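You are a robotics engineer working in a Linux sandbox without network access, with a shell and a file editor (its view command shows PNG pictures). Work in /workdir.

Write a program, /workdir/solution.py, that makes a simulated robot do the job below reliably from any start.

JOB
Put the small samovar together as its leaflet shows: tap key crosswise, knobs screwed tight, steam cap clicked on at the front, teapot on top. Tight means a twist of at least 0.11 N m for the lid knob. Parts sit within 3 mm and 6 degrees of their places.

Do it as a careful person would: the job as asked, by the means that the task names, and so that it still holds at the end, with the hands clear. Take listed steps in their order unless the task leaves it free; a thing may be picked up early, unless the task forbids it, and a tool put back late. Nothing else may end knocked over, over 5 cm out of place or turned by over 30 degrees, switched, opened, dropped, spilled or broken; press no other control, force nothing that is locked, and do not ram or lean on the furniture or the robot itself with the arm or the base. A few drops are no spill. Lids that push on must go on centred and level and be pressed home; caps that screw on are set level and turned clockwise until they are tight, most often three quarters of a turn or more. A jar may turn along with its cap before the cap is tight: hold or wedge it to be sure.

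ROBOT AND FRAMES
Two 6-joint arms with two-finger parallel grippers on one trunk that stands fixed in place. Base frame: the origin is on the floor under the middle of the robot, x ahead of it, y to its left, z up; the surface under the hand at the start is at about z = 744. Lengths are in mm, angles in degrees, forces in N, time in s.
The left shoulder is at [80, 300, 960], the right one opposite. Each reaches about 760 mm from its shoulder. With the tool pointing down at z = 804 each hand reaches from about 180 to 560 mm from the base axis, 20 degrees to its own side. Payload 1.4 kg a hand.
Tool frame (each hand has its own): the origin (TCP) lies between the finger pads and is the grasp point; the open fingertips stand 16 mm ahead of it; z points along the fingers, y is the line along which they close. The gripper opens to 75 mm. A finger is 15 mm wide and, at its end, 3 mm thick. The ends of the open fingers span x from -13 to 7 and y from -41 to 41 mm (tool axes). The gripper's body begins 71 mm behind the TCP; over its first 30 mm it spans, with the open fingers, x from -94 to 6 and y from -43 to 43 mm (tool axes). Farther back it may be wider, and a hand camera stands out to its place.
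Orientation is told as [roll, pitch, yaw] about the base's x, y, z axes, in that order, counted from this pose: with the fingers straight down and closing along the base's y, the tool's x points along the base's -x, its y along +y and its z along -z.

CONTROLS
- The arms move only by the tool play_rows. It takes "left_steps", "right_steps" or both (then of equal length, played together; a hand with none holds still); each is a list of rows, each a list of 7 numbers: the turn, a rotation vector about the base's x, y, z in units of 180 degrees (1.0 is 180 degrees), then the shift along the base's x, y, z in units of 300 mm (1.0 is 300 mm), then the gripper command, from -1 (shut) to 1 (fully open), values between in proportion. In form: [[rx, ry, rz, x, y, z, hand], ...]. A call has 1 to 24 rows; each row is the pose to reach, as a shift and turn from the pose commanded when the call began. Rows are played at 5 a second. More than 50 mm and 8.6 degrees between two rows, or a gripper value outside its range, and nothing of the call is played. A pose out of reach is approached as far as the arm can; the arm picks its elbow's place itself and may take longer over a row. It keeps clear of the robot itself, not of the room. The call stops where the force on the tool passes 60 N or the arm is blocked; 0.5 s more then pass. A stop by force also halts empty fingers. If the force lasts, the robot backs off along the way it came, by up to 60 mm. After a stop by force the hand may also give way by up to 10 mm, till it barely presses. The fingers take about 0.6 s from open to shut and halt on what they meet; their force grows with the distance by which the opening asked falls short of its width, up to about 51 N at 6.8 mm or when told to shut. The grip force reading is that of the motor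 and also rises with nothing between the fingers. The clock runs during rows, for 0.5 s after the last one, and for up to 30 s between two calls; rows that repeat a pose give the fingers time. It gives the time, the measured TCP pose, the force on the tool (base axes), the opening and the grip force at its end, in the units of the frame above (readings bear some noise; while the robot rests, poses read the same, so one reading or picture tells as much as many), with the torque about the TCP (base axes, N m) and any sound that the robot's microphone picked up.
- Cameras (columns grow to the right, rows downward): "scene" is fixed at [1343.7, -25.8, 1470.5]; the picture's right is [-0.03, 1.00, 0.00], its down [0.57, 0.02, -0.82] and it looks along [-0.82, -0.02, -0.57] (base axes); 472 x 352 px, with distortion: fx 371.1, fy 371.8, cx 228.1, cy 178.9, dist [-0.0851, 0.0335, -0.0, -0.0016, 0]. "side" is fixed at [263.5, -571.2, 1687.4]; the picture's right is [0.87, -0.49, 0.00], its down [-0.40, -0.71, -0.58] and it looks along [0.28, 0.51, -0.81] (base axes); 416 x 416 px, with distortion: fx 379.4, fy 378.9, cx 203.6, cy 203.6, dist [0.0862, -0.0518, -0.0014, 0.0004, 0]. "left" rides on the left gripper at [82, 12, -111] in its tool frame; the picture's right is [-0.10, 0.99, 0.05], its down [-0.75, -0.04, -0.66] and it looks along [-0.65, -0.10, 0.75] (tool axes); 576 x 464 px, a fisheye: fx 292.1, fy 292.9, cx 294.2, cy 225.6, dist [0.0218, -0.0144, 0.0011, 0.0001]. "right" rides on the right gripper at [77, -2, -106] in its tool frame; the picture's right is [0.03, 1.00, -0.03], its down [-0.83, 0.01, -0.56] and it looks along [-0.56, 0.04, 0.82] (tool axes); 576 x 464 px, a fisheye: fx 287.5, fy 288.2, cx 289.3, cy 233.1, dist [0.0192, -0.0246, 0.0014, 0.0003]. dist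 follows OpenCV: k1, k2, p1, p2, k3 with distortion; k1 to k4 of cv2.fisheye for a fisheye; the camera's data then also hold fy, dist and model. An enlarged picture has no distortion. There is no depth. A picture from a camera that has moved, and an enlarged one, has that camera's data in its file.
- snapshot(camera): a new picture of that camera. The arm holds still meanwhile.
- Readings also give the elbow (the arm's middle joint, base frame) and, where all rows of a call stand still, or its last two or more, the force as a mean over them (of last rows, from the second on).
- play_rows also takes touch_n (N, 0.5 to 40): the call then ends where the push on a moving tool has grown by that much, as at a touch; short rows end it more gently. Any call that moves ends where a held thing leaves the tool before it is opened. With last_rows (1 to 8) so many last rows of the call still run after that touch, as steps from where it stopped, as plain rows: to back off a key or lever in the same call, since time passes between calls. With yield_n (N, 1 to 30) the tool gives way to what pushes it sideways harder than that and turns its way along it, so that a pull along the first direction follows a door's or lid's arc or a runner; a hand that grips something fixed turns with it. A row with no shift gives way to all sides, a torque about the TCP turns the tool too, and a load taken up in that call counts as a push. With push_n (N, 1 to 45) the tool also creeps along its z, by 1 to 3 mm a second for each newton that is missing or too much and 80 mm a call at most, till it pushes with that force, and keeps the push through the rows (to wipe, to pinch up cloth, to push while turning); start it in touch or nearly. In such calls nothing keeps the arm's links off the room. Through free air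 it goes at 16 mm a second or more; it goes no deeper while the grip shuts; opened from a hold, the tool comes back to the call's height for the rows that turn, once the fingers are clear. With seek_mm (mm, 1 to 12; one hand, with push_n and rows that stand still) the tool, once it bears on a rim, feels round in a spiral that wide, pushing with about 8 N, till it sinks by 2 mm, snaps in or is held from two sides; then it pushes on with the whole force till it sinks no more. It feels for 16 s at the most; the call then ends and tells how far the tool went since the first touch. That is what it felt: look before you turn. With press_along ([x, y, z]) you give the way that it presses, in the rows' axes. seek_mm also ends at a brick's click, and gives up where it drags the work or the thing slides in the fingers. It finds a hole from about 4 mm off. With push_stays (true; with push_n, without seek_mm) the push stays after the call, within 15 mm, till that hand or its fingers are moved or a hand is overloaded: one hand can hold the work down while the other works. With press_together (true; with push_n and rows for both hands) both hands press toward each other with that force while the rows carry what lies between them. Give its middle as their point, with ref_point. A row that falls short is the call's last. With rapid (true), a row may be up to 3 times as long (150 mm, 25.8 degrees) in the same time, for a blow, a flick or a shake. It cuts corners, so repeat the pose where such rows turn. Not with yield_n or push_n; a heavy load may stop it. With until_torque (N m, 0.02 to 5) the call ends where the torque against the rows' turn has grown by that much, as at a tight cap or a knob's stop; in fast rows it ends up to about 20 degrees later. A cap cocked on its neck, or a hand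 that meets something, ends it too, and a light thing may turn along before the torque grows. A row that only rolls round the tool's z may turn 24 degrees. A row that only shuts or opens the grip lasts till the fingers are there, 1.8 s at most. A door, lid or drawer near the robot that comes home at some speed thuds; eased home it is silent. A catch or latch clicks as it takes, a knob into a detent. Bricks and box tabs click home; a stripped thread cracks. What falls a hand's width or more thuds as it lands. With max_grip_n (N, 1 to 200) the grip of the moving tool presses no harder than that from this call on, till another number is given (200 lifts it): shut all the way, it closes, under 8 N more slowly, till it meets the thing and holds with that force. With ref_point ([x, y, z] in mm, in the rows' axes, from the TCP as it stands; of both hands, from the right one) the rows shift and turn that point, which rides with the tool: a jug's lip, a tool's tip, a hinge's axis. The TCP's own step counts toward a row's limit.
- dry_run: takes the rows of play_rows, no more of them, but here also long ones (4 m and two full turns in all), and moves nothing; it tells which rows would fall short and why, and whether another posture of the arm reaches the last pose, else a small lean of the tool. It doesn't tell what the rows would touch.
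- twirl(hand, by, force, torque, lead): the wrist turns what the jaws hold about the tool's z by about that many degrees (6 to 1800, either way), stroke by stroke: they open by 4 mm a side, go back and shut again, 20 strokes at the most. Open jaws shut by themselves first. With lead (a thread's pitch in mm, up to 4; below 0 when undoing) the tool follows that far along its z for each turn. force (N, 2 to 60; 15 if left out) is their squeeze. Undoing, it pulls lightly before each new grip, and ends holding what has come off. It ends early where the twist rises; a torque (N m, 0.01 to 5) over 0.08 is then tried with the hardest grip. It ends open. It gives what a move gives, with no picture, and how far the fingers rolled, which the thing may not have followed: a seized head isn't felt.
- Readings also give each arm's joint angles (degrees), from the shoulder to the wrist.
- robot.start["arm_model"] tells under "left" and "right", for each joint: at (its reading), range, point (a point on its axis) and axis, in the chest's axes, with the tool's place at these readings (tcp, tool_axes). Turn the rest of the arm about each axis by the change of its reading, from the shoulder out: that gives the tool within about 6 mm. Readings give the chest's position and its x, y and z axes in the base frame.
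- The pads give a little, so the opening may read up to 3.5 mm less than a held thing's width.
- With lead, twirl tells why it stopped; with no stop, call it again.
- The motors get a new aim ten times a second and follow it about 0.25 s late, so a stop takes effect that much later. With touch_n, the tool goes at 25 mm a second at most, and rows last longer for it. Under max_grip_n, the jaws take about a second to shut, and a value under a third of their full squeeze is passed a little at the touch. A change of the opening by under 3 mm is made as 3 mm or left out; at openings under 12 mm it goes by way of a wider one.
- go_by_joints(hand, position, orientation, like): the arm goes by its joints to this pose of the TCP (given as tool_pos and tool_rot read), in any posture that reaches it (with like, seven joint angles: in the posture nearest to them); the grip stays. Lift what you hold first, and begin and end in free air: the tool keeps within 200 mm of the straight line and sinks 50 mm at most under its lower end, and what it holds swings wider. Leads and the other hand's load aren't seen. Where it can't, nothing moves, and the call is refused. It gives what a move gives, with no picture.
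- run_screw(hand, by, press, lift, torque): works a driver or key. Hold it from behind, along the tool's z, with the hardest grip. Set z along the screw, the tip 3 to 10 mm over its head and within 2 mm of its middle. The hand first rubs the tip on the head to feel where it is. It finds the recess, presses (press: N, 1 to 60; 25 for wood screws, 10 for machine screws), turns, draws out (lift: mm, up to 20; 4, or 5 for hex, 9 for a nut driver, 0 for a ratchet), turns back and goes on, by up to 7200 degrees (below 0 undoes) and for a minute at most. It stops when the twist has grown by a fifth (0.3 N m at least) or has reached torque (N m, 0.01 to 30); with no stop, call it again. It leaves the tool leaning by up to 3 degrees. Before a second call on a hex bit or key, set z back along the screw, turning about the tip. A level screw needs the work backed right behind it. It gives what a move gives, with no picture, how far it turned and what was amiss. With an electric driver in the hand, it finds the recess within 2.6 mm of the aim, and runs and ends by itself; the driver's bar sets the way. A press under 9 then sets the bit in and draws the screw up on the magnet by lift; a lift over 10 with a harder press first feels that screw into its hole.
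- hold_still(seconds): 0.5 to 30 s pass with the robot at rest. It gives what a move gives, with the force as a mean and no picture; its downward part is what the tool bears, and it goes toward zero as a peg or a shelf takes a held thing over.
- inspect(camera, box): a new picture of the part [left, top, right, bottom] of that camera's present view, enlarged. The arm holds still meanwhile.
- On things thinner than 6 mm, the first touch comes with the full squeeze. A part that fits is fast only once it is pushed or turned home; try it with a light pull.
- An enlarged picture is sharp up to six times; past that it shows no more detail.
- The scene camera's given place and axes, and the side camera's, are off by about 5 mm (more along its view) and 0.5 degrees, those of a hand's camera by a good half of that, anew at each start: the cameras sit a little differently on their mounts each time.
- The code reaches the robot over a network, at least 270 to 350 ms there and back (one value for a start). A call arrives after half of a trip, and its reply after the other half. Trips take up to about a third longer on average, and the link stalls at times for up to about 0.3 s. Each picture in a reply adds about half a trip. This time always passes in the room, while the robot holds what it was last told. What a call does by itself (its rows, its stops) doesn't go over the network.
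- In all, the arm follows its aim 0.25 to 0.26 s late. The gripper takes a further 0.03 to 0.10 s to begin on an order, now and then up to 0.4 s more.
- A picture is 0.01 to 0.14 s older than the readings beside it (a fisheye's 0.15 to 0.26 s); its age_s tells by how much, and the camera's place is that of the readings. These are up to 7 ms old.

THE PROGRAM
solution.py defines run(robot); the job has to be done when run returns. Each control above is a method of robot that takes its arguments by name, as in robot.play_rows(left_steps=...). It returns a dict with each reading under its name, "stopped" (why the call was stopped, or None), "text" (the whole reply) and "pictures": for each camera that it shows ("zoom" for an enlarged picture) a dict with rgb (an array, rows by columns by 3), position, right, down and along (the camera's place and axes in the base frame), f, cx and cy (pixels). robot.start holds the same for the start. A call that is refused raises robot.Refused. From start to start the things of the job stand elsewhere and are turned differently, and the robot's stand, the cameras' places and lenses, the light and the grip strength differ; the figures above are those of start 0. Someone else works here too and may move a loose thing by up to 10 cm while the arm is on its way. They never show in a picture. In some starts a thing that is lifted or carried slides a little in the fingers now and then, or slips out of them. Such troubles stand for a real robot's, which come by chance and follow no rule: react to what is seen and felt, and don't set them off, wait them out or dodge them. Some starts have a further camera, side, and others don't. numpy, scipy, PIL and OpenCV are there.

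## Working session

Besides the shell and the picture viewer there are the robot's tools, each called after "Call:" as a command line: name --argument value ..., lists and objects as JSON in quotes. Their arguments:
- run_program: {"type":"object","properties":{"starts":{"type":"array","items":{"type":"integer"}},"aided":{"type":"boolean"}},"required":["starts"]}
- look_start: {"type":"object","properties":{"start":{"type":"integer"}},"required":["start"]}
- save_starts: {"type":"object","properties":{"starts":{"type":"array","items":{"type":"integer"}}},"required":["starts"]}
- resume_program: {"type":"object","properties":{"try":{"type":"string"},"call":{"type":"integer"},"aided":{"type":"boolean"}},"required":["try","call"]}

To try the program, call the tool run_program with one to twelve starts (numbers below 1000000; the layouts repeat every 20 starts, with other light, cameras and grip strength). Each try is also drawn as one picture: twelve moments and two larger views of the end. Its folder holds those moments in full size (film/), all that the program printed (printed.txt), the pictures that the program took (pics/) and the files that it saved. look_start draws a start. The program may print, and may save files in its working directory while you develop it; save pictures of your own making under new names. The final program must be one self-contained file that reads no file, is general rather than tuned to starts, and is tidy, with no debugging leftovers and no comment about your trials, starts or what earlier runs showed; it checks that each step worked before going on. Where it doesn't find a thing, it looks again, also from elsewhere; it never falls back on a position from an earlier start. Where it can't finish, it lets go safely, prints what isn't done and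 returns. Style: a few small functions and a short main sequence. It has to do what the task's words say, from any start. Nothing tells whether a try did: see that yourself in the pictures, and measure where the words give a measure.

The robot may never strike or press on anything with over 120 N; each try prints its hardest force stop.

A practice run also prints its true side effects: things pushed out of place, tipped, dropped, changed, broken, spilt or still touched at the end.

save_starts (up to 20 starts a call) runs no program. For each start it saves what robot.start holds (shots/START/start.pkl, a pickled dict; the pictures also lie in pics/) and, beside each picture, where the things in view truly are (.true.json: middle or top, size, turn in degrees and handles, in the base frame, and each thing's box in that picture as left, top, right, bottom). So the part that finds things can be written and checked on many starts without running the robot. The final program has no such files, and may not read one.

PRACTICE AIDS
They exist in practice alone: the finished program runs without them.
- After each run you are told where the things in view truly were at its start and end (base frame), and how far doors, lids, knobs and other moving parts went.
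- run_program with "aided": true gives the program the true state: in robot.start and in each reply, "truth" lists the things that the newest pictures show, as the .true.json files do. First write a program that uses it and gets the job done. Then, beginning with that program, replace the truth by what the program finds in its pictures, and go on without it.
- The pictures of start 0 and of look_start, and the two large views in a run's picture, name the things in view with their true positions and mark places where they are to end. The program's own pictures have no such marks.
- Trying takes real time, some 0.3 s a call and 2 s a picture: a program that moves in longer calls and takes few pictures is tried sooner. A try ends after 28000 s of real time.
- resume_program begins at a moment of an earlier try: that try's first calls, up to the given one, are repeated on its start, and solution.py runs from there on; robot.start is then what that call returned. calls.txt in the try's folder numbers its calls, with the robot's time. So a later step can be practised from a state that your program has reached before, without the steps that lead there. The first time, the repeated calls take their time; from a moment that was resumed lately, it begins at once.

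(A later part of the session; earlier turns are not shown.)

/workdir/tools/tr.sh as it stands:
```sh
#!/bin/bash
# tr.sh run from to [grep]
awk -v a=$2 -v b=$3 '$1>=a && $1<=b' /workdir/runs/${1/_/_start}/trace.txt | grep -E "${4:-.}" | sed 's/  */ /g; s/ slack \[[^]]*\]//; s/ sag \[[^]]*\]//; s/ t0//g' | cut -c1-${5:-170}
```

```bash
cd /workdir && for s in 31 24; do echo == $s; tools/tr.sh 052_$s 0 2000 'PRESS|TROUBLE|plan_|MISFIT' 230 | head -60; done
```

```text
== 31
 65 MISFIT lid [-1.3 -0.8 -0.2 6.1] true 531 -152 904 y-103 / 502 -141 843 y-109 / 502 -141 843 y-109
 65 plan_turn lid right lean 25 w 49.0 cost 2.3 
 68 MISFIT lid [-1.1 -0.8 -0.1 5.8] true 531 -152 904 y-103 / 502 -141 843 y-109 / 502 -141 843 y-109
 83 MISFIT lid [-0.4 -0.3 -0.0 -0.4] true 532 -152 904 y-109 / 501 -141 843 y-109 / 501 -141 843 y-109
114 plan_drag samovar left lean 45 w 14.2 cost 0.5 
133 plan_press steam cap right lean -50 w 12.0 cost 3.1 
139 MISFIT steam cap [0.3 1.7 2.2 0.0] true 472 -113 913 y9 / 517 -128 904 y-109 / 485 -117 843 y-109
148 PRESS want [0.3 -0.1 -4.0] F [-2.5 -4.5 3.4] M [0.0 1.0 4.0] dev [0.0 0.0 0.0 0.0 0.0 0.0] aim [-5.6 -1.0 -20.1 0.5 3.8 0.5] 471 -113 913 y12 t1 | 517 -129 904 y-109 | 485 -117 843 y-109 J [44.1 32.7 0.0 94.9 41.8 141.3 -106.1
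149 PRESS want [0.6 -0.2 -8.0] F [-1.5 -2.4 6.2] M [4.0 2.0 -2.0] dev [-0.4 0.3 -1.8 0.1 0.1 0.1] aim [-12.1 -2.3 -38.4 0.8 7.7 0.7] 471 -114 913 y12 t1 | 517 -129 904 y-109 | 485 -117 843 y-109 J [44.1 32.7 0.0 95.3 41.3 141.1 -1
150 PRESS want [0.9 -0.3 -12.0] F [-0.9 0.2 10.1] M [-2.0 4.0 -1.0] dev [-0.3 -0.3 -2.4 0.2 0.3 0.2] aim [-20.1 -3.2 -57.3 1.1 11.6 0.8] 471 -114 913 y12 t1 | 517 -129 904 y-109 | 485 -117 843 y-109 J [44.0 32.5 0.0 95.6 41.1 140.
151 PRESS want [1.2 -0.4 -15.9] F [-1.5 -0.7 15.3] M [1.0 12.0 1.0] dev [-0.6 -0.2 -3.6 -0.0 0.7 0.4] aim [-28.9 -5.2 -75.0 1.8 15.2 0.6] 472 -114 913 y12 t1 | 517 -129 904 y-109 | 485 -117 843 y-109 J [44.0 32.7 0.0 95.4 41.3 140
152 PRESS want [1.5 -0.5 -19.9] F [-0.8 -0.3 18.1] M [11.0 22.0 2.0] dev [-1.4 -0.2 -5.0 0.1 0.9 0.3] aim [-38.2 -7.5 -91.7 2.1 19.2 0.6] 472 -114 913 y12 t2 | 517 -129 904 y-109 | 485 -117 843 y-109 J [44.0 32.8 0.0 95.4 41.5 140
153 PRESS want [1.8 -0.6 -23.9] F [-1.9 -0.7 21.8] M [14.0 20.0 6.0] dev [-1.3 -0.3 -5.7 0.1 1.2 0.3] aim [-49.4 -10.1 -108.4 2.6 22.9 0.4] 472 -114 913 y12 t1 | 517 -129 904 y-109 | 485 -117 843 y-109 J [44.0 32.9 0.0 95.3 41.7 1
154 PRESS want [2.1 -0.7 -27.9] F [-0.3 1.5 25.0] M [17.0 23.0 5.0] dev [-2.7 -1.0 -9.6 0.0 1.5 0.3] aim [-59.9 -12.4 -120.9 3.2 26.6 -0.1] 472 -114 913 y12 t2 | 517 -129 904 y-109 | 485 -117 843 y-109 J [44.0 33.0 0.0 95.8 41.4 1
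155 PRESS want [2.4 -0.8 -31.9] F [-0.8 0.7 27.3] M [-2.0 5.0 -5.0] dev [-3.3 -0.9 -13.7 -0.4 2.4 0.6] aim [-72.2 -15.7 -132.2 4.1 29.8 -1.0] 471 -113 912 y12 t1 | 517 -129 904 y-109 | 485 -117 843 y-109 J [44.0 33.4 0.0 95.9 41.5
156 PRESS want [2.7 -0.9 -35.9] F [-2.2 0.9 30.6] M [-8.0 0.0 -1.0] dev [-3.5 -0.8 -14.8 -0.4 2.7 0.8] aim [-85.6 -19.3 -145.6 4.5 33.5 -1.9] 471 -113 912 y12 t1 | 517 -129 904 y-109 | 485 -117 843 y-109 J [44.0 33.5 0.0 95.9 41.6
157 TROUBLE the right arm has stopped short: stopped in row 6 (right hand): the arm was blocked (hand on something outside); the commanded pose is now the measured one stopped in row 6 (right hand): the arm was blocked (hand on so
157 PRESS want [0.0 0.0 0.0] F [-0.8 -0.3 1.3] M [1.0 -4.0 -7.0] dev [2.1 -4.5 5.4 -2.5 -2.3 -0.2] aim [0.0 0.0 0.0 0.0 0.0 0.0] 470 -114 912 y13 | 516 -129 904 y-108 | 486 -117 843 y-109 J [44.0 32.7 0.0 95.9 40.2 144.7 -106.9] [
174 plan_turn steam cap right lean 20 w 18.7 cost 1.3 
178 MISFIT steam cap [1.0 3.2 0.4 0.0] true 470 -111 912 y8 / 514 -129 904 y-113 / 485 -119 843 y-109
178 plan_turn lid right lean 25 w 49.0 cost 2.1 
182 MISFIT lid [-1.5 -0.5 0.1 3.1] true 514 -129 904 y-113 / 485 -119 843 y-109 / 485 -119 843 y-109
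182 plan_turn lid right lean 25 w 49.0 cost 2.1 
185 MISFIT lid [-1.6 -0.6 0.1 2.7] true 514 -129 904 y-113 / 485 -119 843 y-109 / 485 -119 843 y-109
200 MISFIT lid [-0.3 -1.4 0.2 -0.3] true 515 -130 904 y-116 / 485 -119 843 y-109 / 485 -119 843 y-109
== 24
 67 MISFIT lid [0.7 -0.2 0.4 0.3] true 445 -238 894 y-101 / 412 -231 832 y-101 / 412 -231 832 y-101
138 plan_drag samovar right lean 50 w 14.2 cost 0.6 
153 plan_press steam cap right lean -46 w 12.0 cost 0.4 
157 MISFIT steam cap [1.4 2.6 2.7 0.0] true 394 -215 903 y-19 / 442 -222 894 y-98 / 409 -213 832 y-104
157 plan_press steam cap right lean -46 w 12.0 cost -0.4 
160 MISFIT steam cap [0.5 2.1 2.2 0.0] true 394 -215 903 y-19 / 442 -222 894 y-98 / 409 -213 832 y-104
168 PRESS want [0.3 -0.0 -4.0] F [2.3 -0.1 3.7] M [-20.0 18.0 -7.0] dev [0.0 0.0 0.0 0.0 0.0 0.0] aim [-3.3 -2.7 -13.5 -2.1 1.7 -0.5] 394 -215 902 y-21 t1 | 442 -222 894 y-98 | 409 -213 832 y-104 J [-5.6 11.7 0.0 125.8 30.4 45.4 1
169 PRESS want [0.6 -0.1 -8.0] F [-0.2 0.2 6.8] M [-21.0 9.0 -5.0] dev [-0.3 -0.2 -2.0 -0.2 0.1 -0.1] aim [-7.9 -6.8 -25.4 -4.3 3.8 -0.8] 394 -215 901 y-21 | 442 -222 894 y-98 | 409 -213 832 y-104 J [-5.6 11.8 0.0 126.1 30.0 45.6 
170 PRESS want [0.9 -0.1 -12.0] F [-0.2 -1.1 11.2] M [-45.0 20.0 -1.0] dev [-0.5 -0.3 -2.9 -0.3 0.3 -0.2] aim [-13.3 -11.2 -38.0 -6.6 5.8 -1.2] 394 -215 901 y-21 | 442 -222 894 y-98 | 409 -213 832 y-104 J [-5.5 11.9 0.0 126.1 29.9
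171 PRESS want [1.2 -0.2 -16.0] F [-2.8 0.9 14.6] M [-30.0 16.0 -5.0] dev [-1.1 -0.5 -3.8 -0.5 0.2 -0.3] aim [-19.0 -15.8 -50.1 -8.9 8.1 -1.4] 394 -215 901 y-21 | 442 -222 894 y-98 | 409 -213 832 y-104 J [-5.5 11.8 0.0 126.4 29.5 
172 PRESS want [1.5 -0.2 -19.9] F [-2.8 1.0 17.6] M [-45.0 21.0 -5.0] dev [-1.0 -0.6 -4.7 -0.7 0.6 -0.3] aim [-26.0 -20.6 -61.8 -11.2 9.8 -1.5] 394 -215 901 y-21 | 442 -222 894 y-98 | 409 -213 832 y-104 J [-5.5 11.9 0.0 126.3 29.8
173 PRESS want [1.9 -0.3 -23.9] F [-3.1 1.2 20.6] M [-36.0 25.0 8.0] dev [-1.4 0.4 -5.5 -0.8 0.9 -0.2] aim [-33.0 -26.8 -73.1 -13.6 11.7 -1.7] 394 -215 901 y-21 | 442 -222 894 y-98 | 409 -213 832 y-104 J [-5.3 12.0 0.0 126.3 30.0 
174 PRESS want [2.2 -0.3 -27.9] F [-1.7 1.1 23.1] M [-54.0 34.0 -5.0] dev [-2.7 -1.1 -9.4 -0.9 1.6 -0.5] aim [-39.7 -30.7 -80.6 -16.0 13.1 -1.4] 394 -215 901 y-21 | 442 -222 894 y-98 | 409 -213 832 y-104 J [-5.5 12.4 0.0 126.5 30.
175 PRESS want [2.5 -0.4 -31.9] F [-1.2 1.5 27.3] M [-64.0 43.0 -6.0] dev [-4.0 -1.4 -11.7 -1.2 2.3 -0.5] aim [-47.0 -35.9 -89.3 -18.1 14.6 -1.2] 394 -215 901 y-21 | 442 -222 894 y-98 | 409 -213 832 y-104 J [-5.5 12.7 0.0 126.5 30
176 PRESS want [2.8 -0.4 -35.9] F [-3.0 0.0 30.8] M [-47.0 32.0 9.0] dev [-4.2 -0.9 -12.9 -1.8 2.5 -0.5] aim [-55.8 -42.1 -98.4 -20.1 16.5 -1.1] 394 -215 901 y-21 | 442 -222 894 y-98 | 409 -213 832 y-104 J [-5.2 12.7 0.0 126.4 30.
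177 PRESS want [3.1 -0.5 -39.9] F [-3.1 2.4 34.8] M [-79.0 43.0 -10.0] dev [-4.2 -1.6 -13.5 -1.8 2.7 -0.7] aim [-65.2 -47.3 -107.5 -22.5 18.5 -0.6] 394 -215 901 y-21 | 442 -222 894 y-98 | 409 -213 832 y-104 J [-5.3 12.8 0.0 126.4 
178 PRESS want [2.8 -0.4 -35.9] F [-2.4 -0.1 30.7] M [-69.0 41.0 -6.0] dev [-4.0 -1.2 -12.6 -1.6 2.4 -0.7] aim [-56.0 -41.8 -98.7 -20.2 16.7 -0.9] 394 -215 901 y-21 | 442 -222 894 y-98 | 409 -213 832 y-104 J [-5.3 12.5 0.0 126.6 3
179 PRESS want [2.5 -0.4 -31.9] F [-0.4 -1.4 25.2] M [-55.0 32.0 5.0] dev [-4.5 -0.7 -11.7 -1.6 2.3 -0.5] aim [-46.5 -36.6 -89.3 -17.7 14.6 -1.3] 394 -215 901 y-21 | 442 -222 894 y-98 | 409 -213 832 y-104 J [-5.2 12.4 0.0 126.5 30
180 PRESS want [2.2 -0.3 -27.9] F [-2.9 2.1 23.1] M [-64.0 42.0 -6.0] dev [-2.8 -1.2 -9.5 -1.6 1.5 -0.5] aim [-39.7 -30.6 -80.6 -15.3 13.2 -1.5] 394 -215 901 y-21 | 442 -222 894 y-98 | 409 -213 832 y-104 J [-5.3 12.2 0.0 126.4 30.
181 PRESS want [1.9 -0.3 -23.9] F [-1.9 0.4 20.2] M [-60.0 38.0 -1.0] dev [-1.0 -0.9 -5.8 -1.2 0.9 -0.5] aim [-33.4 -25.5 -72.8 -13.1 11.7 -1.5] 394 -215 901 y-21 | 442 -222 894 y-98 | 409 -213 832 y-104 J [-5.3 11.9 0.0 126.2 30.
182 PRESS want [1.5 -0.2 -19.9] F [-1.2 0.2 17.1] M [-39.0 25.0 3.0] dev [-1.0 -0.1 -4.9 -0.9 0.8 -0.3] aim [-26.0 -21.1 -61.6 -11.0 9.6 -1.6] 394 -215 901 y-21 | 442 -222 894 y-98 | 409 -213 832 y-104 J [-5.3 11.9 0.0 126.1 30.2 
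183 PRESS want [1.2 -0.2 -16.0] F [1.8 -1.6 15.3] M [-47.0 37.0 -3.0] dev [-0.6 -0.8 -3.8 -0.8 0.4 -0.4] aim [-19.5 -15.5 -50.1 -8.6 7.8 -1.3] 394 -215 901 y-21 | 442 -222 894 y-98 | 409 -213 832 y-104 J [-5.4 11.7 0.0 126.2 29.9 
184 PRESS want [0.9 -0.1 -12.0] F [-3.1 -0.4 11.0] M [-38.0 14.0 -2.0] dev [-0.5 -0.5 -3.3 -0.5 0.4 -0.2] aim [-13.4 -11.0 -37.6 -6.4 5.7 -1.1] 394 -215 901 y-21 | 442 -222 894 y-98 | 409 -213 832 y-104 J [-5.5 11.9 0.0 126.1 30.1
185 PRESS want [0.6 -0.1 -8.0] F [-1.7 0.7 7.4] M [-19.0 13.0 2.0] dev [-0.5 -0.1 -2.4 -0.4 0.2 -0.2] aim [-7.7 -6.9 -25.0 -4.1 3.7 -0.7] 394 -215 901 y-21 | 442 -222 894 y-98 | 409 -213 832 y-104 J [-5.5 11.8 0.0 126.2 29.9 45.7 
186 PRESS want [0.3 -0.0 -4.0] F [-4.0 1.0 3.2] M [-7.0 2.0 -3.0] dev [-0.3 0.7 -0.9 0.1 0.1 -0.2] aim [-3.0 -3.4 -12.6 -2.2 1.6 -0.3] 394 -215 901 y-21 | 442 -222 894 y-98 | 409 -213 832 y-104 J [-5.5 11.7 0.0 126.2 29.8 45.3 105
187 TROUBLE it has slipped out of the fingers stopped in row 5 (right hand): the held thing left the tool; the commanded pose is now the measured one
201 plan_turn steam cap right lean 15 w 18.7 cost 1.2 
205 MISFIT steam cap [-0.5 -1.4 0.6 0.0] true 393 -215 902 y-21 / 441 -222 894 y-98 / 409 -213 832 y-104
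205 plan_turn lid right lean 15 w 49.0 cost 1.8 
209 MISFIT lid [-0.1 -0.9 0.6 4.2] true 441 -222 894 y-98 / 409 -213 832 y-104 / 409 -213 832 y-104
209 plan_turn lid right lean 15 w 49.0 cost 1.8 
212 MISFIT lid [-0.1 -1.0 0.6 3.7] true 441 -222 894 y-98 / 409 -213 832 y-104 / 409 -213 832 y-104
229 MISFIT lid [-0.4 0.3 0.5 -0.6] true 440 -221 894 y-103 / 409 -213 832 y-104 / 409 -213 832 y-104
```

```bash
cd /workdir && for s in 35 20 29 38; do echo == $s; tools/tr.sh 052_$s 0 2000 'PRESS|TROUBLE|plan_press|plan_drag' 400 | sed -E 's/ M \[[^]]*\]//; s/ J \[[^]]*\]//; s/\| [^|]*\|/|/' | cut -c1-190 | awk 'NR<=14 || /TROUBLE/'; done; cat tools/presses.py
```

```text
== 35
120 plan_press steam cap left lean -50 w 12.0 cost 3.3 
133 PRESS want [0.3 0.0 -4.0] F [-2.1 4.1 3.9] dev [0.0 0.0 0.0 0.0 0.0 0.0] aim [-5.9 1.2 -18.6 0.7 3.8 -0.5] 420 29 918 y57 t1 | 435 30 848 y-85 []
134 PRESS want [0.6 0.1 -8.0] F [-0.5 -0.6 6.7] dev [-0.4 -0.0 -2.5 -0.4 0.5 -0.2] aim [-12.0 3.1 -35.4 1.4 7.3 -0.8] 419 29 917 y57 | 435 30 848 y-85 ['snap']
135 PRESS want [0.9 0.1 -12.0] F [-1.6 1.1 9.2] dev [-0.7 -0.2 -3.9 -0.0 1.0 -0.1] aim [-19.2 5.7 -52.6 1.4 10.8 -1.2] 419 29 917 y57 | 435 30 848 y-85 ['snap']
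136 PRESS want [1.3 0.1 -15.9] F [-0.4 -1.0 13.9] dev [-1.0 0.0 -5.2 -0.2 1.1 -0.2] aim [-27.3 8.6 -69.4 1.9 14.6 -1.3] 419 29 917 y57 | 435 30 848 y-85 ['snap']
137 PRESS want [1.6 0.1 -19.9] F [-0.1 -0.3 17.2] dev [-1.1 -0.3 -6.4 -0.3 1.3 -0.3] aim [-36.4 12.5 -85.7 2.3 18.4 -1.3] 419 29 917 y57 | 435 30 848 y-85 ['snap']
138 PRESS want [1.9 0.2 -23.9] F [-1.4 0.1 21.5] dev [-2.1 0.4 -8.6 0.1 1.8 -0.3] aim [-45.5 15.9 -100.1 2.2 22.0 -1.1] 419 29 917 y57 | 435 30 848 y-85 ['snap']
139 PRESS want [2.2 0.2 -27.9] F [-1.0 -1.5 24.0] dev [-2.9 0.5 -10.3 0.2 2.0 -0.4] aim [-55.5 20.4 -114.2 2.3 25.7 -0.8] 419 29 917 y57 | 435 30 848 y-85 ['snap']
140 PRESS want [2.5 0.2 -31.9] F [-0.8 -1.2 26.4] dev [-3.1 0.7 -15.3 0.2 2.7 -0.5] aim [-66.9 25.2 -124.1 2.5 29.0 -0.4] 419 29 917 y57 | 435 30 848 y-85 ['snap']
141 PRESS want [2.8 0.2 -35.9] F [-0.3 -2.4 30.4] dev [-3.6 0.5 -16.4 0.2 2.9 -0.5] aim [-78.6 30.7 -137.0 2.7 32.9 0.1] 419 29 917 y57 | 435 30 848 y-85 ['snap']
142 PRESS want [3.2 0.3 -39.9] F [-1.4 -0.5 34.3] dev [-3.5 0.4 -17.8 0.2 3.3 -0.5] aim [-91.5 36.6 -148.6 3.0 36.4 0.8] 419 29 917 y57 | 435 30 848 y-85 ['snap']
143 PRESS want [2.8 0.2 -35.9] F [-0.6 -1.6 31.3] dev [-3.2 0.5 -16.4 0.3 3.1 -0.6] aim [-79.0 30.7 -137.0 2.6 32.7 0.2] 419 29 917 y57 | 435 30 848 y-85 ['snap']
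144 PRESS want [2.5 0.2 -31.9] F [-1.0 0.7 28.0] dev [-3.3 0.8 -15.5 0.2 2.8 -0.5] aim [-66.7 25.1 -123.9 2.6 28.9 -0.4] 419 29 917 y57 | 435 30 848 y-85 ['snap']
145 PRESS want [2.2 0.2 -27.9] F [-1.3 -1.2 24.7] dev [-2.5 1.1 -10.3 -0.0 2.5 -0.3] aim [-55.9 19.9 -114.2 2.5 25.3 -0.9] 419 29 917 y57 | 435 30 848 y-85 ['snap']
== 20
128 plan_drag samovar left lean 45 w 14.2 cost 0.4 
145 plan_press steam cap right lean -50 w 12.0 cost 3.8 
160 PRESS want [0.3 -0.0 -4.0] F [-1.2 -1.1 3.9] dev [0.0 0.0 0.0 0.0 0.0 0.0] aim [-4.8 -1.0 -20.4 -0.5 3.4 0.3] 487 -4 913 y13 | 501 -5 843 y-97 []
161 PRESS want [0.6 -0.1 -8.0] F [-2.7 -4.0 6.0] dev [0.2 -0.4 -2.1 -0.1 0.4 -0.1] aim [-11.6 -2.2 -41.5 -0.6 7.2 0.7] 487 -4 913 y13 | 501 -5 843 y-97 []
162 PRESS want [0.9 -0.1 -12.0] F [0.4 1.4 11.9] dev [-0.1 -0.2 -3.2 0.2 0.3 0.1] aim [-19.1 -4.7 -63.0 -1.1 11.5 0.7] 487 -4 913 y13 t1 | 501 -5 843 y-97 []
163 PRESS want [1.3 -0.1 -15.9] F [1.3 3.3 14.5] dev [-0.3 -0.5 -4.4 -0.1 0.4 -0.0] aim [-27.8 -7.4 -83.7 -1.0 15.6 0.9] 487 -4 913 y13 t1 | 501 -5 843 y-97 []
164 PRESS want [1.6 -0.1 -19.9] F [-3.4 -5.1 17.3] dev [-1.2 -0.3 -7.0 -0.2 0.9 0.1] aim [-36.9 -11.3 -102.3 -1.1 19.2 0.6] 487 -4 912 y13 | 501 -5 843 y-97 ['snap']
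165 PRESS want [1.9 -0.2 -23.9] F [-2.4 -1.2 20.8] dev [-1.4 -0.3 -8.0 -0.4 1.3 0.3] aim [-47.6 -15.5 -121.5 -1.0 23.1 0.1] 487 -4 912 y13 | 501 -5 843 y-97 ['snap']
166 PRESS want [2.2 -0.2 -27.9] F [-0.8 1.1 25.1] dev [-2.2 -1.2 -10.6 -0.6 1.7 0.2] aim [-58.7 -19.4 -138.2 -0.9 26.9 -0.3] 487 -4 912 y13 | 501 -5 843 y-97 ['snap']
167 PRESS want [2.5 -0.2 -31.9] F [0.7 5.3 28.1] dev [-2.6 -1.5 -16.7 -1.0 2.5 0.4] aim [-71.2 -24.4 -150.4 -0.6 30.2 -1.2] 487 -4 912 y13 | 501 -5 843 y-97 ['snap']
168 PRESS want [2.8 -0.3 -35.9] F [0.0 0.5 31.5] dev [-2.8 -1.1 -17.7 -1.0 2.7 0.4] aim [-84.5 -30.5 -166.6 -0.7 34.1 -2.0] 487 -4 912 y13 | 501 -5 843 y-97 ['snap']
169 TROUBLE the right arm has stopped short: stopped in row 7 (right hand): the arm was blocked (hand on something outside); the commanded pose is now the measured one stopped in row 7 (righ
169 PRESS want [0.0 0.0 0.0] F [-2.8 -4.2 -0.7] dev [3.3 -4.7 5.5 -2.3 -3.2 -0.4] aim [0.0 0.0 0.0 0.0 0.0 0.0] 486 -6 912 y14 | 501 -5 843 y-97 ['snap']
== 29
149 plan_drag samovar left lean 25 w 49.8 cost 0.4 
166 plan_press steam cap right lean -46 w 12.0 cost -0.4 
180 PRESS want [-0.3 0.0 -4.0] F [-0.8 0.8 4.5] dev [0.0 0.0 0.0 0.0 0.0 0.0] aim [-3.1 -4.5 -15.2 -3.3 0.8 0.1] 428 -68 900 y-69 | 413 -68 830 y88 []
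181 PRESS want [-0.6 0.0 -8.0] F [0.9 0.0 7.1] dev [-0.6 -0.6 -1.9 -0.7 -0.1 0.2] aim [-7.0 -9.4 -30.5 -5.7 2.1 0.1] 428 -69 900 y-69 | 413 -68 830 y88 []
182 PRESS want [-1.0 0.0 -12.0] F [2.4 1.0 11.0] dev [-0.8 -0.4 -3.1 -1.0 -0.2 0.1] aim [-11.9 -15.6 -45.9 -8.6 3.5 0.3] 428 -69 900 y-69 t1 | 413 -68 830 y88 []
183 PRESS want [-1.3 0.1 -15.9] F [-0.2 0.6 14.9] dev [-1.7 -0.2 -4.2 -1.2 0.0 0.3] aim [-16.6 -22.3 -60.9 -11.5 4.5 0.5] 428 -69 900 y-69 t1 | 413 -68 830 y88 []
184 PRESS want [-1.6 0.1 -19.9] F [-0.6 0.6 17.2] dev [-1.5 -1.6 -6.3 -1.4 -0.2 0.5] aim [-23.2 -27.9 -74.3 -14.5 6.0 0.6] 428 -69 899 y-69 | 413 -68 830 y88 ['snap']
185 PRESS want [-1.9 0.1 -23.9] F [1.3 1.3 20.2] dev [-2.5 -1.1 -7.8 -1.6 -0.1 0.5] aim [-28.9 -35.8 -87.8 -17.3 7.1 1.1] 428 -69 899 y-69 | 413 -68 830 y88 ['snap']
186 PRESS want [-2.2 0.1 -27.9] F [-0.1 0.6 23.5] dev [-3.9 -1.1 -9.7 -2.0 0.2 0.7] aim [-34.8 -43.6 -100.0 -20.0 8.0 1.6] 428 -69 899 y-69 | 413 -68 830 y88 ['snap']
187 PRESS want [-2.5 0.1 -31.9] F [-1.0 0.9 24.9] dev [-4.4 -1.9 -14.6 -2.4 0.7 0.9] aim [-42.1 -51.0 -108.6 -22.7 8.8 2.2] 428 -69 899 y-69 | 413 -68 830 y88 ['snap']
188 PRESS want [-2.9 0.1 -35.9] F [0.7 1.3 29.9] dev [-4.5 -2.1 -16.2 -3.0 0.2 0.8] aim [-50.1 -59.6 -119.9 -25.3 10.4 2.9] 428 -69 899 y-69 | 413 -68 830 y88 ['snap']
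189 PRESS want [-3.2 0.1 -39.9] F [0.3 1.8 35.6] dev [-4.0 -3.0 -17.2 -3.3 0.2 0.8] aim [-59.1 -67.7 -131.0 -28.1 11.6 3.8] 428 -69 899 y-69 | 413 -68 830 y88 ['snap']
190 PRESS want [-2.9 0.1 -35.9] F [1.1 1.0 29.6] dev [-4.5 -1.8 -16.0 -3.0 0.2 0.9] aim [-50.1 -59.9 -120.1 -25.2 10.4 2.8] 428 -69 899 y-69 | 413 -68 830 y88 ['snap']
191 PRESS want [-2.5 0.1 -31.9] F [-0.3 1.3 25.4] dev [-4.4 -1.9 -14.7 -3.0 0.2 0.8] aim [-42.1 -51.1 -108.6 -22.2 9.2 2.1] 428 -69 899 y-69 | 413 -68 830 y88 ['snap']
197 TROUBLE it has slipped out of the fingers stopped in row 6 (right hand): the held thing left the tool; the commanded pose is now the measured one
198 TROUBLE the left arm has stopped short: stopped in row 1 (right hand): the held thing left the tool; the commanded pose is now the measured one stopped in row 1 (right hand): the held th
== 38
126 plan_drag samovar left lean 45 w 14.2 cost 0.3 
141 plan_press steam cap right lean -50 w 12.0 cost 1.6 
156 PRESS want [0.3 -0.1 -4.0] F [1.0 4.3 3.0] dev [0.0 0.0 0.0 0.0 0.0 0.0] aim [-5.9 -1.3 -17.7 -0.3 3.2 0.2] 378 -35 916 y114 | 391 -41 846 y-115 []
157 PRESS want [0.6 -0.3 -8.0] F [-0.3 3.2 8.8] dev [-0.3 -0.2 -1.6 -0.2 0.1 0.2] aim [-11.6 -3.4 -33.7 -0.2 6.8 -0.2] 379 -35 916 y115 | 391 -41 846 y-115 []
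158 PRESS want [0.9 -0.4 -12.0] F [-0.8 0.3 10.6] dev [-0.5 -0.6 -2.8 -0.1 0.2 0.2] aim [-18.2 -5.7 -49.6 -0.3 10.4 -0.4] 379 -36 916 y115 | 391 -41 846 y-115 []
159 PRESS want [1.2 -0.5 -15.9] F [0.4 0.6 14.6] dev [-0.7 -0.6 -3.3 0.1 0.3 0.2] aim [-25.5 -8.9 -65.7 -0.6 14.1 -0.8] 378 -35 916 y114 | 391 -41 846 y-115 []
160 PRESS want [1.4 -0.7 -19.9] F [-0.3 1.2 19.6] dev [-0.5 -0.7 -4.3 -0.2 0.6 0.2] aim [-34.0 -12.2 -80.6 -0.3 17.4 -1.3] 378 -35 916 y114 | 391 -41 846 y-115 []
161 PRESS want [1.7 -0.8 -23.9] F [-0.6 0.9 22.3] dev [-1.5 -1.8 -5.7 -0.4 0.8 0.2] aim [-42.0 -15.0 -94.5 -0.1 20.9 -1.9] 378 -36 916 y114 | 391 -41 846 y-115 []
162 PRESS want [2.0 -0.9 -27.9] F [0.4 1.8 26.3] dev [-1.5 -1.9 -7.2 -0.8 1.2 0.1] aim [-51.6 -19.0 -107.6 0.3 24.1 -2.6] 378 -36 916 y114 | 391 -41 846 y-115 []
163 PRESS want [2.3 -1.1 -31.9] F [0.2 0.2 28.7] dev [-2.0 -2.8 -11.6 -1.0 1.4 0.1] aim [-61.3 -22.4 -117.1 0.5 27.5 -3.5] 378 -36 916 y114 | 391 -41 846 y-115 []
164 PRESS want [2.6 -1.2 -35.9] F [-0.4 1.4 32.3] dev [-2.1 -2.7 -12.2 -1.1 1.8 0.0] aim [-72.0 -27.1 -129.5 0.7 30.8 -4.4] 378 -36 916 y114 | 391 -41 846 y-115 []
165 TROUBLE the right arm has stopped short: stopped in row 6 (right hand): the arm was blocked (hand on something outside); the commanded pose is now the measured one stopped in row 6 (righ
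165 PRESS want [0.0 0.0 0.0] F [-1.9 -0.9 3.1] dev [4.2 -3.8 9.9 -2.5 -3.9 0.1] aim [0.0 0.0 0.0 0.0 0.0 0.0] 378 -35 915 y114 | 391 -42 846 y-115 ['snap']
import sys,pickle,glob; sys.path[:0]=['/workdir','/workdir/dev']
import numpy as np
from scipy.spatial.transform import Rotation
for path in sorted(sum([glob.glob(f'/workdir/runs/{r}_*/log.pks') for r in sys.argv[1:]],[])):
    f=open(path,'rb'); E=[]
    while 1:
        try: e=pickle.load(f)
        except Exception: break
        if e['call']=='play_rows': e.pop('pic',0); E.append(e)
    ends=[i for i,e in enumerate(E) if 'snap' in e['text'] or 'blocked' in e['text']][:1]
    for i in ends:
        h='left' if 'left_steps' in E[i]['args'] else 'right'; k=i
        while 'max_grip_n' not in E[k]['args']: k-=1
        if E[k]['args']['max_grip_n']!=200: continue
        s=E[k]['st']; R=Rotation.from_euler('xyz',s[h+'_tool_rot'],degrees=True).as_matrix()
        z=[e['st'][h+'_tool_pos'][2] for e in E[k:i+1]]
        print(path[14:-8],'grip %.0f'%E[min(k+1,i)]['st'][h+'_grip_force'],'lean %.0f'%np.degrees(np.arccos(R[2,2])),'r %.0f'%np.hypot(s[h+'_tool_pos'][0]-60,s[h+'_tool_pos'][1]-(300 if h=='left' else -300)),' '.join('%.0f:%.1f'%(e['st'][h+'_force'][2],-d) for e,d in zip(E[k+1:i+1],np.diff(z))),'snap' in E[i]['text'])
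```

```bash
cd /workdir && ls runs | sed 's/_start.*//' | uniq -c | tail -25 | tr '\n' ';'; python3 tools/presses.py 03{3,4,5,6,7,8,9} 04{0,1,2,3,4,5,6,7,8,9} 2>&1 | awk '{printf "%s %s %s %s %s %s %s ... %s %s %s\n",$1,$2,$3,$4,$5,$6,$7,$(NF-2),$(NF-1),$NF}'
```

```text
      6 028;     10 029;      1 030;      1 031;     12 032;     12 033;      1 034;      1 035;      1 036;     12 037;      1 038;      1 039;      1 040;     12 041;      3 042;      1 043;      1 044;      1 045;      1 046;      1 047;      1 048;      1 049;      1 050;      1 051;      6 052;033_start62 grip 52 lean 20 r 488 ... 35:0.8 38:1.4 True
033_start71 grip 59 lean 26 r 469 ... 32:0.8 37:1.4 True
033_start74 grip 56 lean 17 r 386 ... 30:0.9 33:1.8 True
033_start85 grip 55 lean 20 r 457 ... 13:0.5 14:1.9 True
033_start87 grip 57 lean 19 r 417 ... 6:0.8 8:1.6 True
033_start88 grip 60 lean 13 r 419 ... 30:1.0 32:4.4 True
033_start92 grip 54 lean 20 r 405 ... 17:0.7 17:1.3 True
033_start93 grip 60 lean 16 r 383 ... 46:0.9 50:0.6 True
037_start61 grip 53 lean 22 r 506 ... 13:1.6 18:1.6 True
037_start65 grip 55 lean 15 r 438 ... 9:0.5 14:1.4 True
037_start67 grip 58 lean 14 r 390 ... 10:0.6 14:0.9 True
037_start68 grip 60 lean 13 r 413 ... 23:0.4 25:4.0 True
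037_start72 grip 54 lean 14 r 387 ... 35:0.6 38:1.1 True
037_start73 grip 60 lean 37 r 381 ... 29:0.7 31:1.4 True
037_start80 grip 51 lean 38 r 560 ... 33:1.0 2:-15.4 True
037_start88 grip 60 lean 13 r 423 ... 30:2.1 31:2.9 True
037_start92 grip 54 lean 14 r 341 ... 17:0.4 19:1.0 True
038_start64 grip 51 lean 17 r 342 ... 18:0.7 22:1.3 True
042_start100 grip 51 lean 40 r 530 ... 32:1.4 1:-15.1 True
042_start101 grip 53 lean 23 r 513 ... 37:1.2 2:-16.8 False
042_start110 grip 59 lean 34 r 531 ... 13:1.0 14:2.3 True
043_start101 grip 53 lean 23 r 514 ... 40:1.4 2:-16.9 False
045_start101 grip 53 lean 23 r 513 ... 28:0.1 3:-13.6 False
048_start101 grip 37 lean 23 r 516 ... 27:0.4 -0:2.8 True
```

```bash
cd /workdir && cat dev/rig.py && cat tools/sync.py && cat dev/cpb.py && sed -n 1,110p src/a_geometry.py
```

```text
# ================================================================ development rig
import os, pickle, time, traceback, sys
sys.path.insert(0,'/workdir/dev')
class M:
    def draw(pic,items,crop=None,size=480):
        k=size/max(pic.rgb.shape[:2]); im=cv2.resize(pic.rgb,None,fx=k,fy=k,interpolation=cv2.INTER_AREA if k<1 else cv2.INTER_CUBIC)
        for shape,T in items:
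            P,W=outline(pic,shape,T,350)
            if not len(P): continue
            off,tr,_=pull(pic,T,P,W,1.0)
            for q,t in zip(pic.project(apply(T,P)),tr):
                cv2.circle(im,tuple(int(x) for x in np.round(((q+.5)*k-.5)*16)),14,(0,255,0) if t>.3 else (255,0,255),-1,cv2.LINE_AA,4)
        return im
from proxy import Proxy
np.set_printoptions(precision=1, suppress=True, linewidth=200)
cv2.setNumThreads(1)
TN={'samovar':'small samovar','lid board':'samovar lid board','lid':'small samovar lid','crown':'samovar crown','teapot':'spotted teapot','teapot lid':'spotted teapot lid','lid knob 1':'lid knob','lid knob 2':'lid knob'}
class Rig: pass
RIG=Rig(); RIG.last=None; RIG.depth=0
def log(*a):
    with open('trace.txt','a') as f: print('%3d'%RIG.robot.n,'  '*RIG.depth,*a,file=f)
def fmt(v): return '['+' '.join('%.1f'%x for x in v)+']'
def true_of(thing,T):
    L=[t for t in (RIG.robot.truth or []) if t['name']==TN.get(thing.name,thing.name)]
    c=apply(T,thing.shape.centre)
    return min(L,key=lambda t:norm(t['centre']-c)) if L else None
def err(thing,T):
    t=true_of(thing,T)
    if t is None: return ''
    return 'err%s yaw%.0f tilt%.0f/%.0f'%(fmt(apply(T,thing.shape.centre)-t['centre']),wrap(heading(T[:,0])-t['yaw'],thing.period) if thing.period else 0,angle_between(T[:3,2],UP),t['tilt'])
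def wrapped(name,after):
    f=globals()[name]
    def g(*a,**k):
        RIG.depth+=1
        try: r=f(*a,**k)
        finally: RIG.depth-=1
        after(r,*a,**k); return r
    globals()[name]=g
def save_fit(tag,name,fit):
    if RIG.last is None: return
    pics,shape,T=RIG.last; os.makedirs('fits',exist_ok=True)
    im=np.hstack([cv2.resize(M.draw(p,[(shape,T)],size=480),(480,480)) for p in pics]).copy()
    cv2.putText(im,'%d %s %s %.2f'%(RIG.robot.n,tag,name,fit.match),(4,16),0,.55,(255,255,0),2)
    cv2.imwrite('fits/%03d_%s_%s.jpg'%(RIG.robot.n,tag,name.replace(' ','')),im[...,::-1])
def _refine(r,pics,shape,*a,**k): RIG.last=([copy.copy(p) for p in pics],shape,r.pose)
wrapped('refine',_refine)
def _see(r,bench,arm,thing,*a,**k):
    log('see',arm.hand[0],thing.name,'%.2f/%d'%(r.match,r.points),'off',fmt(arm.offset),'slack',fmt(arm.slack[2:]),err(thing,thing.pose)); save_fit('see',thing.name,r)
    RIG.robot.note(dict(call='see',n=RIG.robot.n,thing=thing.name,hand=arm.hand,match=r.match,rel=inv(RIG.last[0][0].pose)@RIG.last[2],tool=arm.pose,read=arm.read,mount=arm.mount,pose=thing.pose))
wrapped('see',_see)
def _held(r,bench,arm,*a,**k):
    t=arm.held; T=arm.pose@arm.hold; h=arm.hold
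    log('held',t.name,'%.2f/%d'%(r.match,r.points),'hold',fmt(apply(h,t.shape.centre)),'axis',fmt(100*h[:3,2]),'to goal',fmt(np.r_[apply(inv(t.goal),T[:3,3]),rotvec(swing(UP,T[:3,2]))[:2],wrap(heading(T[:,0])-heading(t.goal[:,0]),t.period) if t.period else 0])); save_fit('held',t.name,r)
    RIG.robot.note(dict(call='held',n=RIG.robot.n,thing=t.name,hand=arm.hand,match=r.match,rel=inv(RIG.last[0][0].pose)@RIG.last[2],tool=arm.pose,read=arm.read,mount=arm.mount,pose=T))
wrapped('see_held',_held)
wrapped('find',lambda r,b,t,*a,**k:log('find',t.name,'%.2f'%r.match,err(t,r.pose)))
wrapped('find_samovar',lambda r,b:log('samovar',err(b.body,b.body.pose),'level %.1f'%b.level))
wrapped('find_board',lambda r,b,t,s:log(t.name,err(t,t.pose)))
wrapped('plan',lambda m,b,t:log('plan',t.name,m.arm.hand,'lean',m.lean,'w',m.width,'cost %.1f'%m.cost,'stopover'*(m.stopover is not None)))
_play=Arm.play
def play(s,aims,**o):
    steps=[gap(s.aim,T) for T in aims]
    try: r=_play(s,aims,**o)
    except Trouble as e: log('TROUBLE',e,s.reply['stopped']); raise
    R=s.reply; h=s.hand
    extra=[l for l in R['text'].split('\n') if l and not l.startswith(('time_s','left','right','chest'))]
    if RIG.quiet and not extra: return r
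    log('play',h[0],len(steps),fmt(steps[-1]),o or '','g%.0f'%s.grip,'-> open %.1f'%s.opening,'F',fmt(R[h+'_force']),'Mz %.2f'%R[h+'_moment'][2],*extra); return r
Arm.play=play
RIG.quiet=0
def quiet(name):
    f=getattr(Arm,name)
    def g(s,T,*a,**k):
        RIG.quiet+=1; n=RIG.robot.n
        try: r=f(s,T,*a,**k)
        finally: RIG.quiet-=1
        log(name,s.hand[0],'x%d'%(RIG.robot.n-n),'left',fmt(gap(s.pose,T)),'sag',fmt(s.sag[:3]),'' if r is True else r if r is False else '%.1f'%r); return r
    setattr(Arm,name,g)
quiet('settle'); quiet('lower')
_creep=Arm.creep
def creep(s,*path,push=None,**k):
    if push is None: return _creep(s,*path,**k)
    RIG.quiet+=push is not None
    try: _creep(s,*path,push=push,**k)
    finally: RIG.quiet-=push is not None
    if push is not None: log('push',fmt(gap(path[-1],s.pose)[[0,1,2,5]]),'F',fmt(s.reply[s.hand+'_force']),'Mz',s.reply[s.hand+'_moment'][2],truths(TN.get(s.held.name,s.held.name) if s.held else 'steam cap','small samovar lid','small samovar',near=s.pose[:3,3]))
Arm.creep=creep
ARM_KEYS='claim sag aim width offset slack doubt mount told_mount hold grip knows_errors finger_match'.split()
def state(b):
    return dict(n=RIG.robot.n,level=b.level,sounds=list(b.sounds),things={t.name:{k:getattr(t,k) for k in('pose','seated','sure','done','turned','last_near','tight')} for t in(b.body,*b.boards,*b.parts)},
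           arms=[{**{k:getattr(a,k) for k in ARM_KEYS},'read':a.read,'opening':a.opening,'held':a.held and a.held.name} for a in b.arms])
def restore(b,d):
    b.level=d['level']; b.sounds[:]=d.get('sounds',[]); N={t.name:t for t in(b.body,*b.boards,*b.parts)}
    for n,v in d['things'].items(): N[n].__dict__.update(v)
    for a,v in zip(b.arms,d['arms']): a.__dict__.update(v); a.held=N.get(v['held'])
    return N
def checkpoint(b,tag,**extra):
    pickle.dump(dict(state(b),start=RIG.start,extra=extra),open('cp_%03d.pkl'%RIG.robot.n,'wb')); log('=== checkpoint',tag)
def cased(name):
    f=globals()[name]
    def g(b,arm,*a,**k):
        s=state(b); r=f(b,arm,*a,**k)
        RIG.robot.note(dict(call='case',fn=name,hand=arm.hand,args=[x.name if isinstance(x,Thing) else x for x in a],kw=k,before=s,after=state(b),match=r.match)); return r
    globals()[name]=g
cased('see'); cased('see_held')
def begin(robot,resume=None):
    RIG.robot=robot=Proxy(robot); RIG.start={'pictures':robot.start['pictures']} if not resume else None
    if not resume: return Bench(robot),None
    d=pickle.load(open(resume,'rb')); RIG.start=d['start']; robot.n=d['n']
    now=robot.hold_still(seconds=0.5); robot.start={**now,**d['start']}
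    Arm.find_fingers=lambda s:None
    b=Bench(robot); restore(b,d)
    return b,d['extra']
def truths(*names,near=np.zeros(3)):
    L=[min(c,key=lambda t:norm(t['centre']-near)) for n in names for c in [[t for t in RIG.robot.truth or [] if t['name']==n]] if c]
    return ' | '.join('%d %d %d y%d t%d'%(*t['centre'],t['yaw'],t['tilt']) for t in L)

def _mis(r,b,arm,t,*a,**k):
    log('MISFIT',t.name,fmt([*gap(t.goal,t.pose)[:3],r]),'true',truths(TN.get(t.name,t.name),near=t.centre),'/',truths(TN.get(t.parent.name,t.parent.name)),'/',truths('small samovar'))
wrapped('misfit',_mis)
RIG.inplan=0; _ph=plan_hold
def plan_hold(*a,**k):
    RIG.inplan=1
    try: return _ph(*a,**k)
    finally: RIG.inplan=0
for _n in('plan_hold','plan_drag','plan_turn','plan_press','plan_strokes','plan_sweep'): wrapped(_n,lambda m,b,t,_n=_n,**k:RIG.inplan and _n!='plan_hold' or log(_n,t.name,m.arm.hand,'lean',m.lean,'w',m.width,'cost %.1f'%m.cost,getattr(m,'sweep','')))
wrapped('find_nearby',lambda r,b,a,t,*x:(log('nearby',t.name,r,r and err(t,t.pose)),save_fit('near',t.name,Fit(None,r))))
wrapped('straighten',lambda r,b,t,a:log('STRAIGHTENED',t.name,'%.1f'%a))
wrapped('screw_tight',lambda r,b,t:log('TIGHT',t.name,t.turned))
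wrapped('steady',lambda r,b,t,p:checkpoint(b,t.name+' steadied'))
wrapped('wind',lambda r,b,t,e:checkpoint(b,t.name+' wound'))
wrapped('withdraw',lambda r,b,a:log('withdrawn',a.hand))
wrapped('survey',lambda r,b:checkpoint(b,'survey'))
wrapped('seat',lambda r,b,t:checkpoint(b,t.name+' seated'))
wrapped('persist',lambda r,b,t:(checkpoint(b,t.name+' done'),log('time',RIG.robot.st['time_s'],'real %d'%(time.time()-RIG.t0),'cpu %d'%time.process_time())))
RIG.t0=time.time()
_print=print
def print(*a,**k):
    _print(*a,**k)
    if not k: log('PRINT',*a)
_install=install
def install(b,t):
    if t.failures>RIG.patience: t.failures=99; raise Trouble('enough')
    _install(b,t)
RIG.patience=3
def trial(robot,names=None,resume=None):
    b,_=begin(robot,resume)
    try:
        if not resume:
            for a in b.arms: make_way(a)
            survey(b)
        for t in b.parts:
            if not names or t.name in names: persist(b,t)
    except (Trouble,robot.Refused) as e: print('Giving up',e)
    except Exception: log(traceback.format_exc()); raise
    finish(b)
"""sync.py run hand from to: read minus believed command"""
import sys,pickle; sys.path[:0]=['/workdir','/workdir/dev']
import numpy as np, solution as S
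from scipy.spatial.transform import Rotation
np.set_printoptions(precision=1,suppress=True,linewidth=200)
run,hand,a,b=sys.argv[1:5]
f=open(f'/workdir/runs/{run.replace("_","_start")}/log.pks','rb'); aim=None
while 1:
    try: e=pickle.load(f)
    except EOFError: break
    if 'st' not in e: continue
    st=e['st']; R=S.pose(Rotation.from_euler('xyz',st[hand+'_tool_rot'],degrees=True).as_matrix()@S.DOWN,st[hand+'_tool_pos'])
    if aim is None: aim=R
    if e['call']=='play_rows' and hand+'_steps' in e['args']:
        r=np.array(e['args'][hand+'_steps'][-1]); aim=S.moved(aim,np.r_[300*r[3:6],180*r[:3]])
        if st['stopped']: aim=R
        if int(a)<=e['n']<=int(b): print(e['n'],len(e['args'][hand+'_steps']),R[:3,3],'read-aim',S.gap(aim,R),'F',st[hand+'_force'],st[hand+'_joint angles'],(st['stopped'] or '')[:70])
"""bench from a checkpoint, offline (plain or rig build)"""
import os; os.environ['OPENBLAS_NUM_THREADS']='1'
import sys; sys.path[:0]=['/workdir/dev','/workdir']
import solution as S, numpy as np, pickle
from t_find import Fake
np.set_printoptions(precision=1,suppress=True,linewidth=200)
S.Arm.find_fingers=lambda s:None
if hasattr(S,'log'): S.log=lambda *a:None
def bench(run,n):
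    b=S.Bench(Fake(0)); d=pickle.load(open(f"/workdir/runs/{run.replace('_','_start')}/cp_{n:03d}.pkl",'rb'))
    b.level=d['level']; N={t.name:t for t in(b.body,*b.boards,*b.parts)}
    for k,v in d['things'].items(): N[k].__dict__.update(v)
    for a,v in zip(b.arms,d['arms']): a.__dict__.update(v); a.held=N.get(v['held'])
    return b
"""Puts the small samovar together in the order of its leaflet.

Every part is a simple solid model. Its outline is fitted to enlarged pictures of the hands' cameras, which tells where
the part lies from the fingers, whatever the motors read. Lengths are in mm, angles in degrees, poses are 4 x 4 matrices.
"""
import contextlib
import copy
import heapq
import itertools
import re
from functools import cached_property, lru_cache, partial, reduce

import cv2
import numpy as np
from scipy.spatial import ConvexHull
from scipy.spatial.transform import Rotation

UP = np.array([0.0, 0.0, 1.0])
HANDS = ("left", "right")
norm = np.linalg.norm


class Trouble(Exception):
    """A step has not worked."""


class OutOfReach(Trouble):
    """No hand can do a step where things stand now."""


# ---------------------------------------------------------------- poses

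def rot(vector):
    return Rotation.from_rotvec(np.radians(vector)).as_matrix()


def rotvec(R):
    return np.degrees(Rotation.from_matrix(R[:3, :3]).as_rotvec())


def pose(R=np.eye(3), at=(0, 0, 0)):
    T = np.eye(4)
    T[:3, :3], T[:3, 3] = R, at
    return T


def shift(x=0.0, y=0.0, z=0.0):
    return pose(at=(x, y, z))


def spin(angle):
    return pose(rot(angle * UP))


def about(point, vector):
    """The turn by a rotation vector about a point."""
    R = rot(vector)
    return pose(R, point - R @ point)


def inv(T):
    return pose(T[:3, :3].T, -T[:3, :3].T @ T[:3, 3])


def apply(T, points):
    return np.asarray(points, float) @ T[:3, :3].T + T[:3, 3]


def unit(v):
    return v / (norm(v, axis=-1, keepdims=True) + 1e-12)


def wrap(angle, period=360):
    return (angle + period / 2) % period - period / 2


def heading(v):
    return np.degrees(np.arctan2(v[1], v[0]))


def angle_between(a, b):
    return np.degrees(np.arctan2(norm(np.cross(a, b)), np.dot(a, b)))


def swing(a, b):
    """The least rotation that takes direction a to direction b."""
    return rot(unit(np.cross(a, b)) * angle_between(a, b))


def moved(T, step):
    """T shifted by step[:3] and turned about its own origin by step[3:], both in the outer axes."""
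    return pose(rot(step[3:]) @ T[:3, :3], T[:3, 3] + step[:3])


def raised(T, height):
    return shift(z=height) @ T


def gap(A, B):
    """The step that moves pose A to pose B."""
    return np.r_[B[:3, 3] - A[:3, 3], rotvec(B[:3, :3] @ A[:3, :3].T)]


# ---------------------------------------------------------------- solids
# A solid has a bounding ball, a signed distance and edges. An edge is a row of: its two ends, the normals of its two
# faces, whether it is convex and whether it is a crease.

class Lathe:
    """A profile of (radius, height), running anticlockwise, turned about an axis.
```

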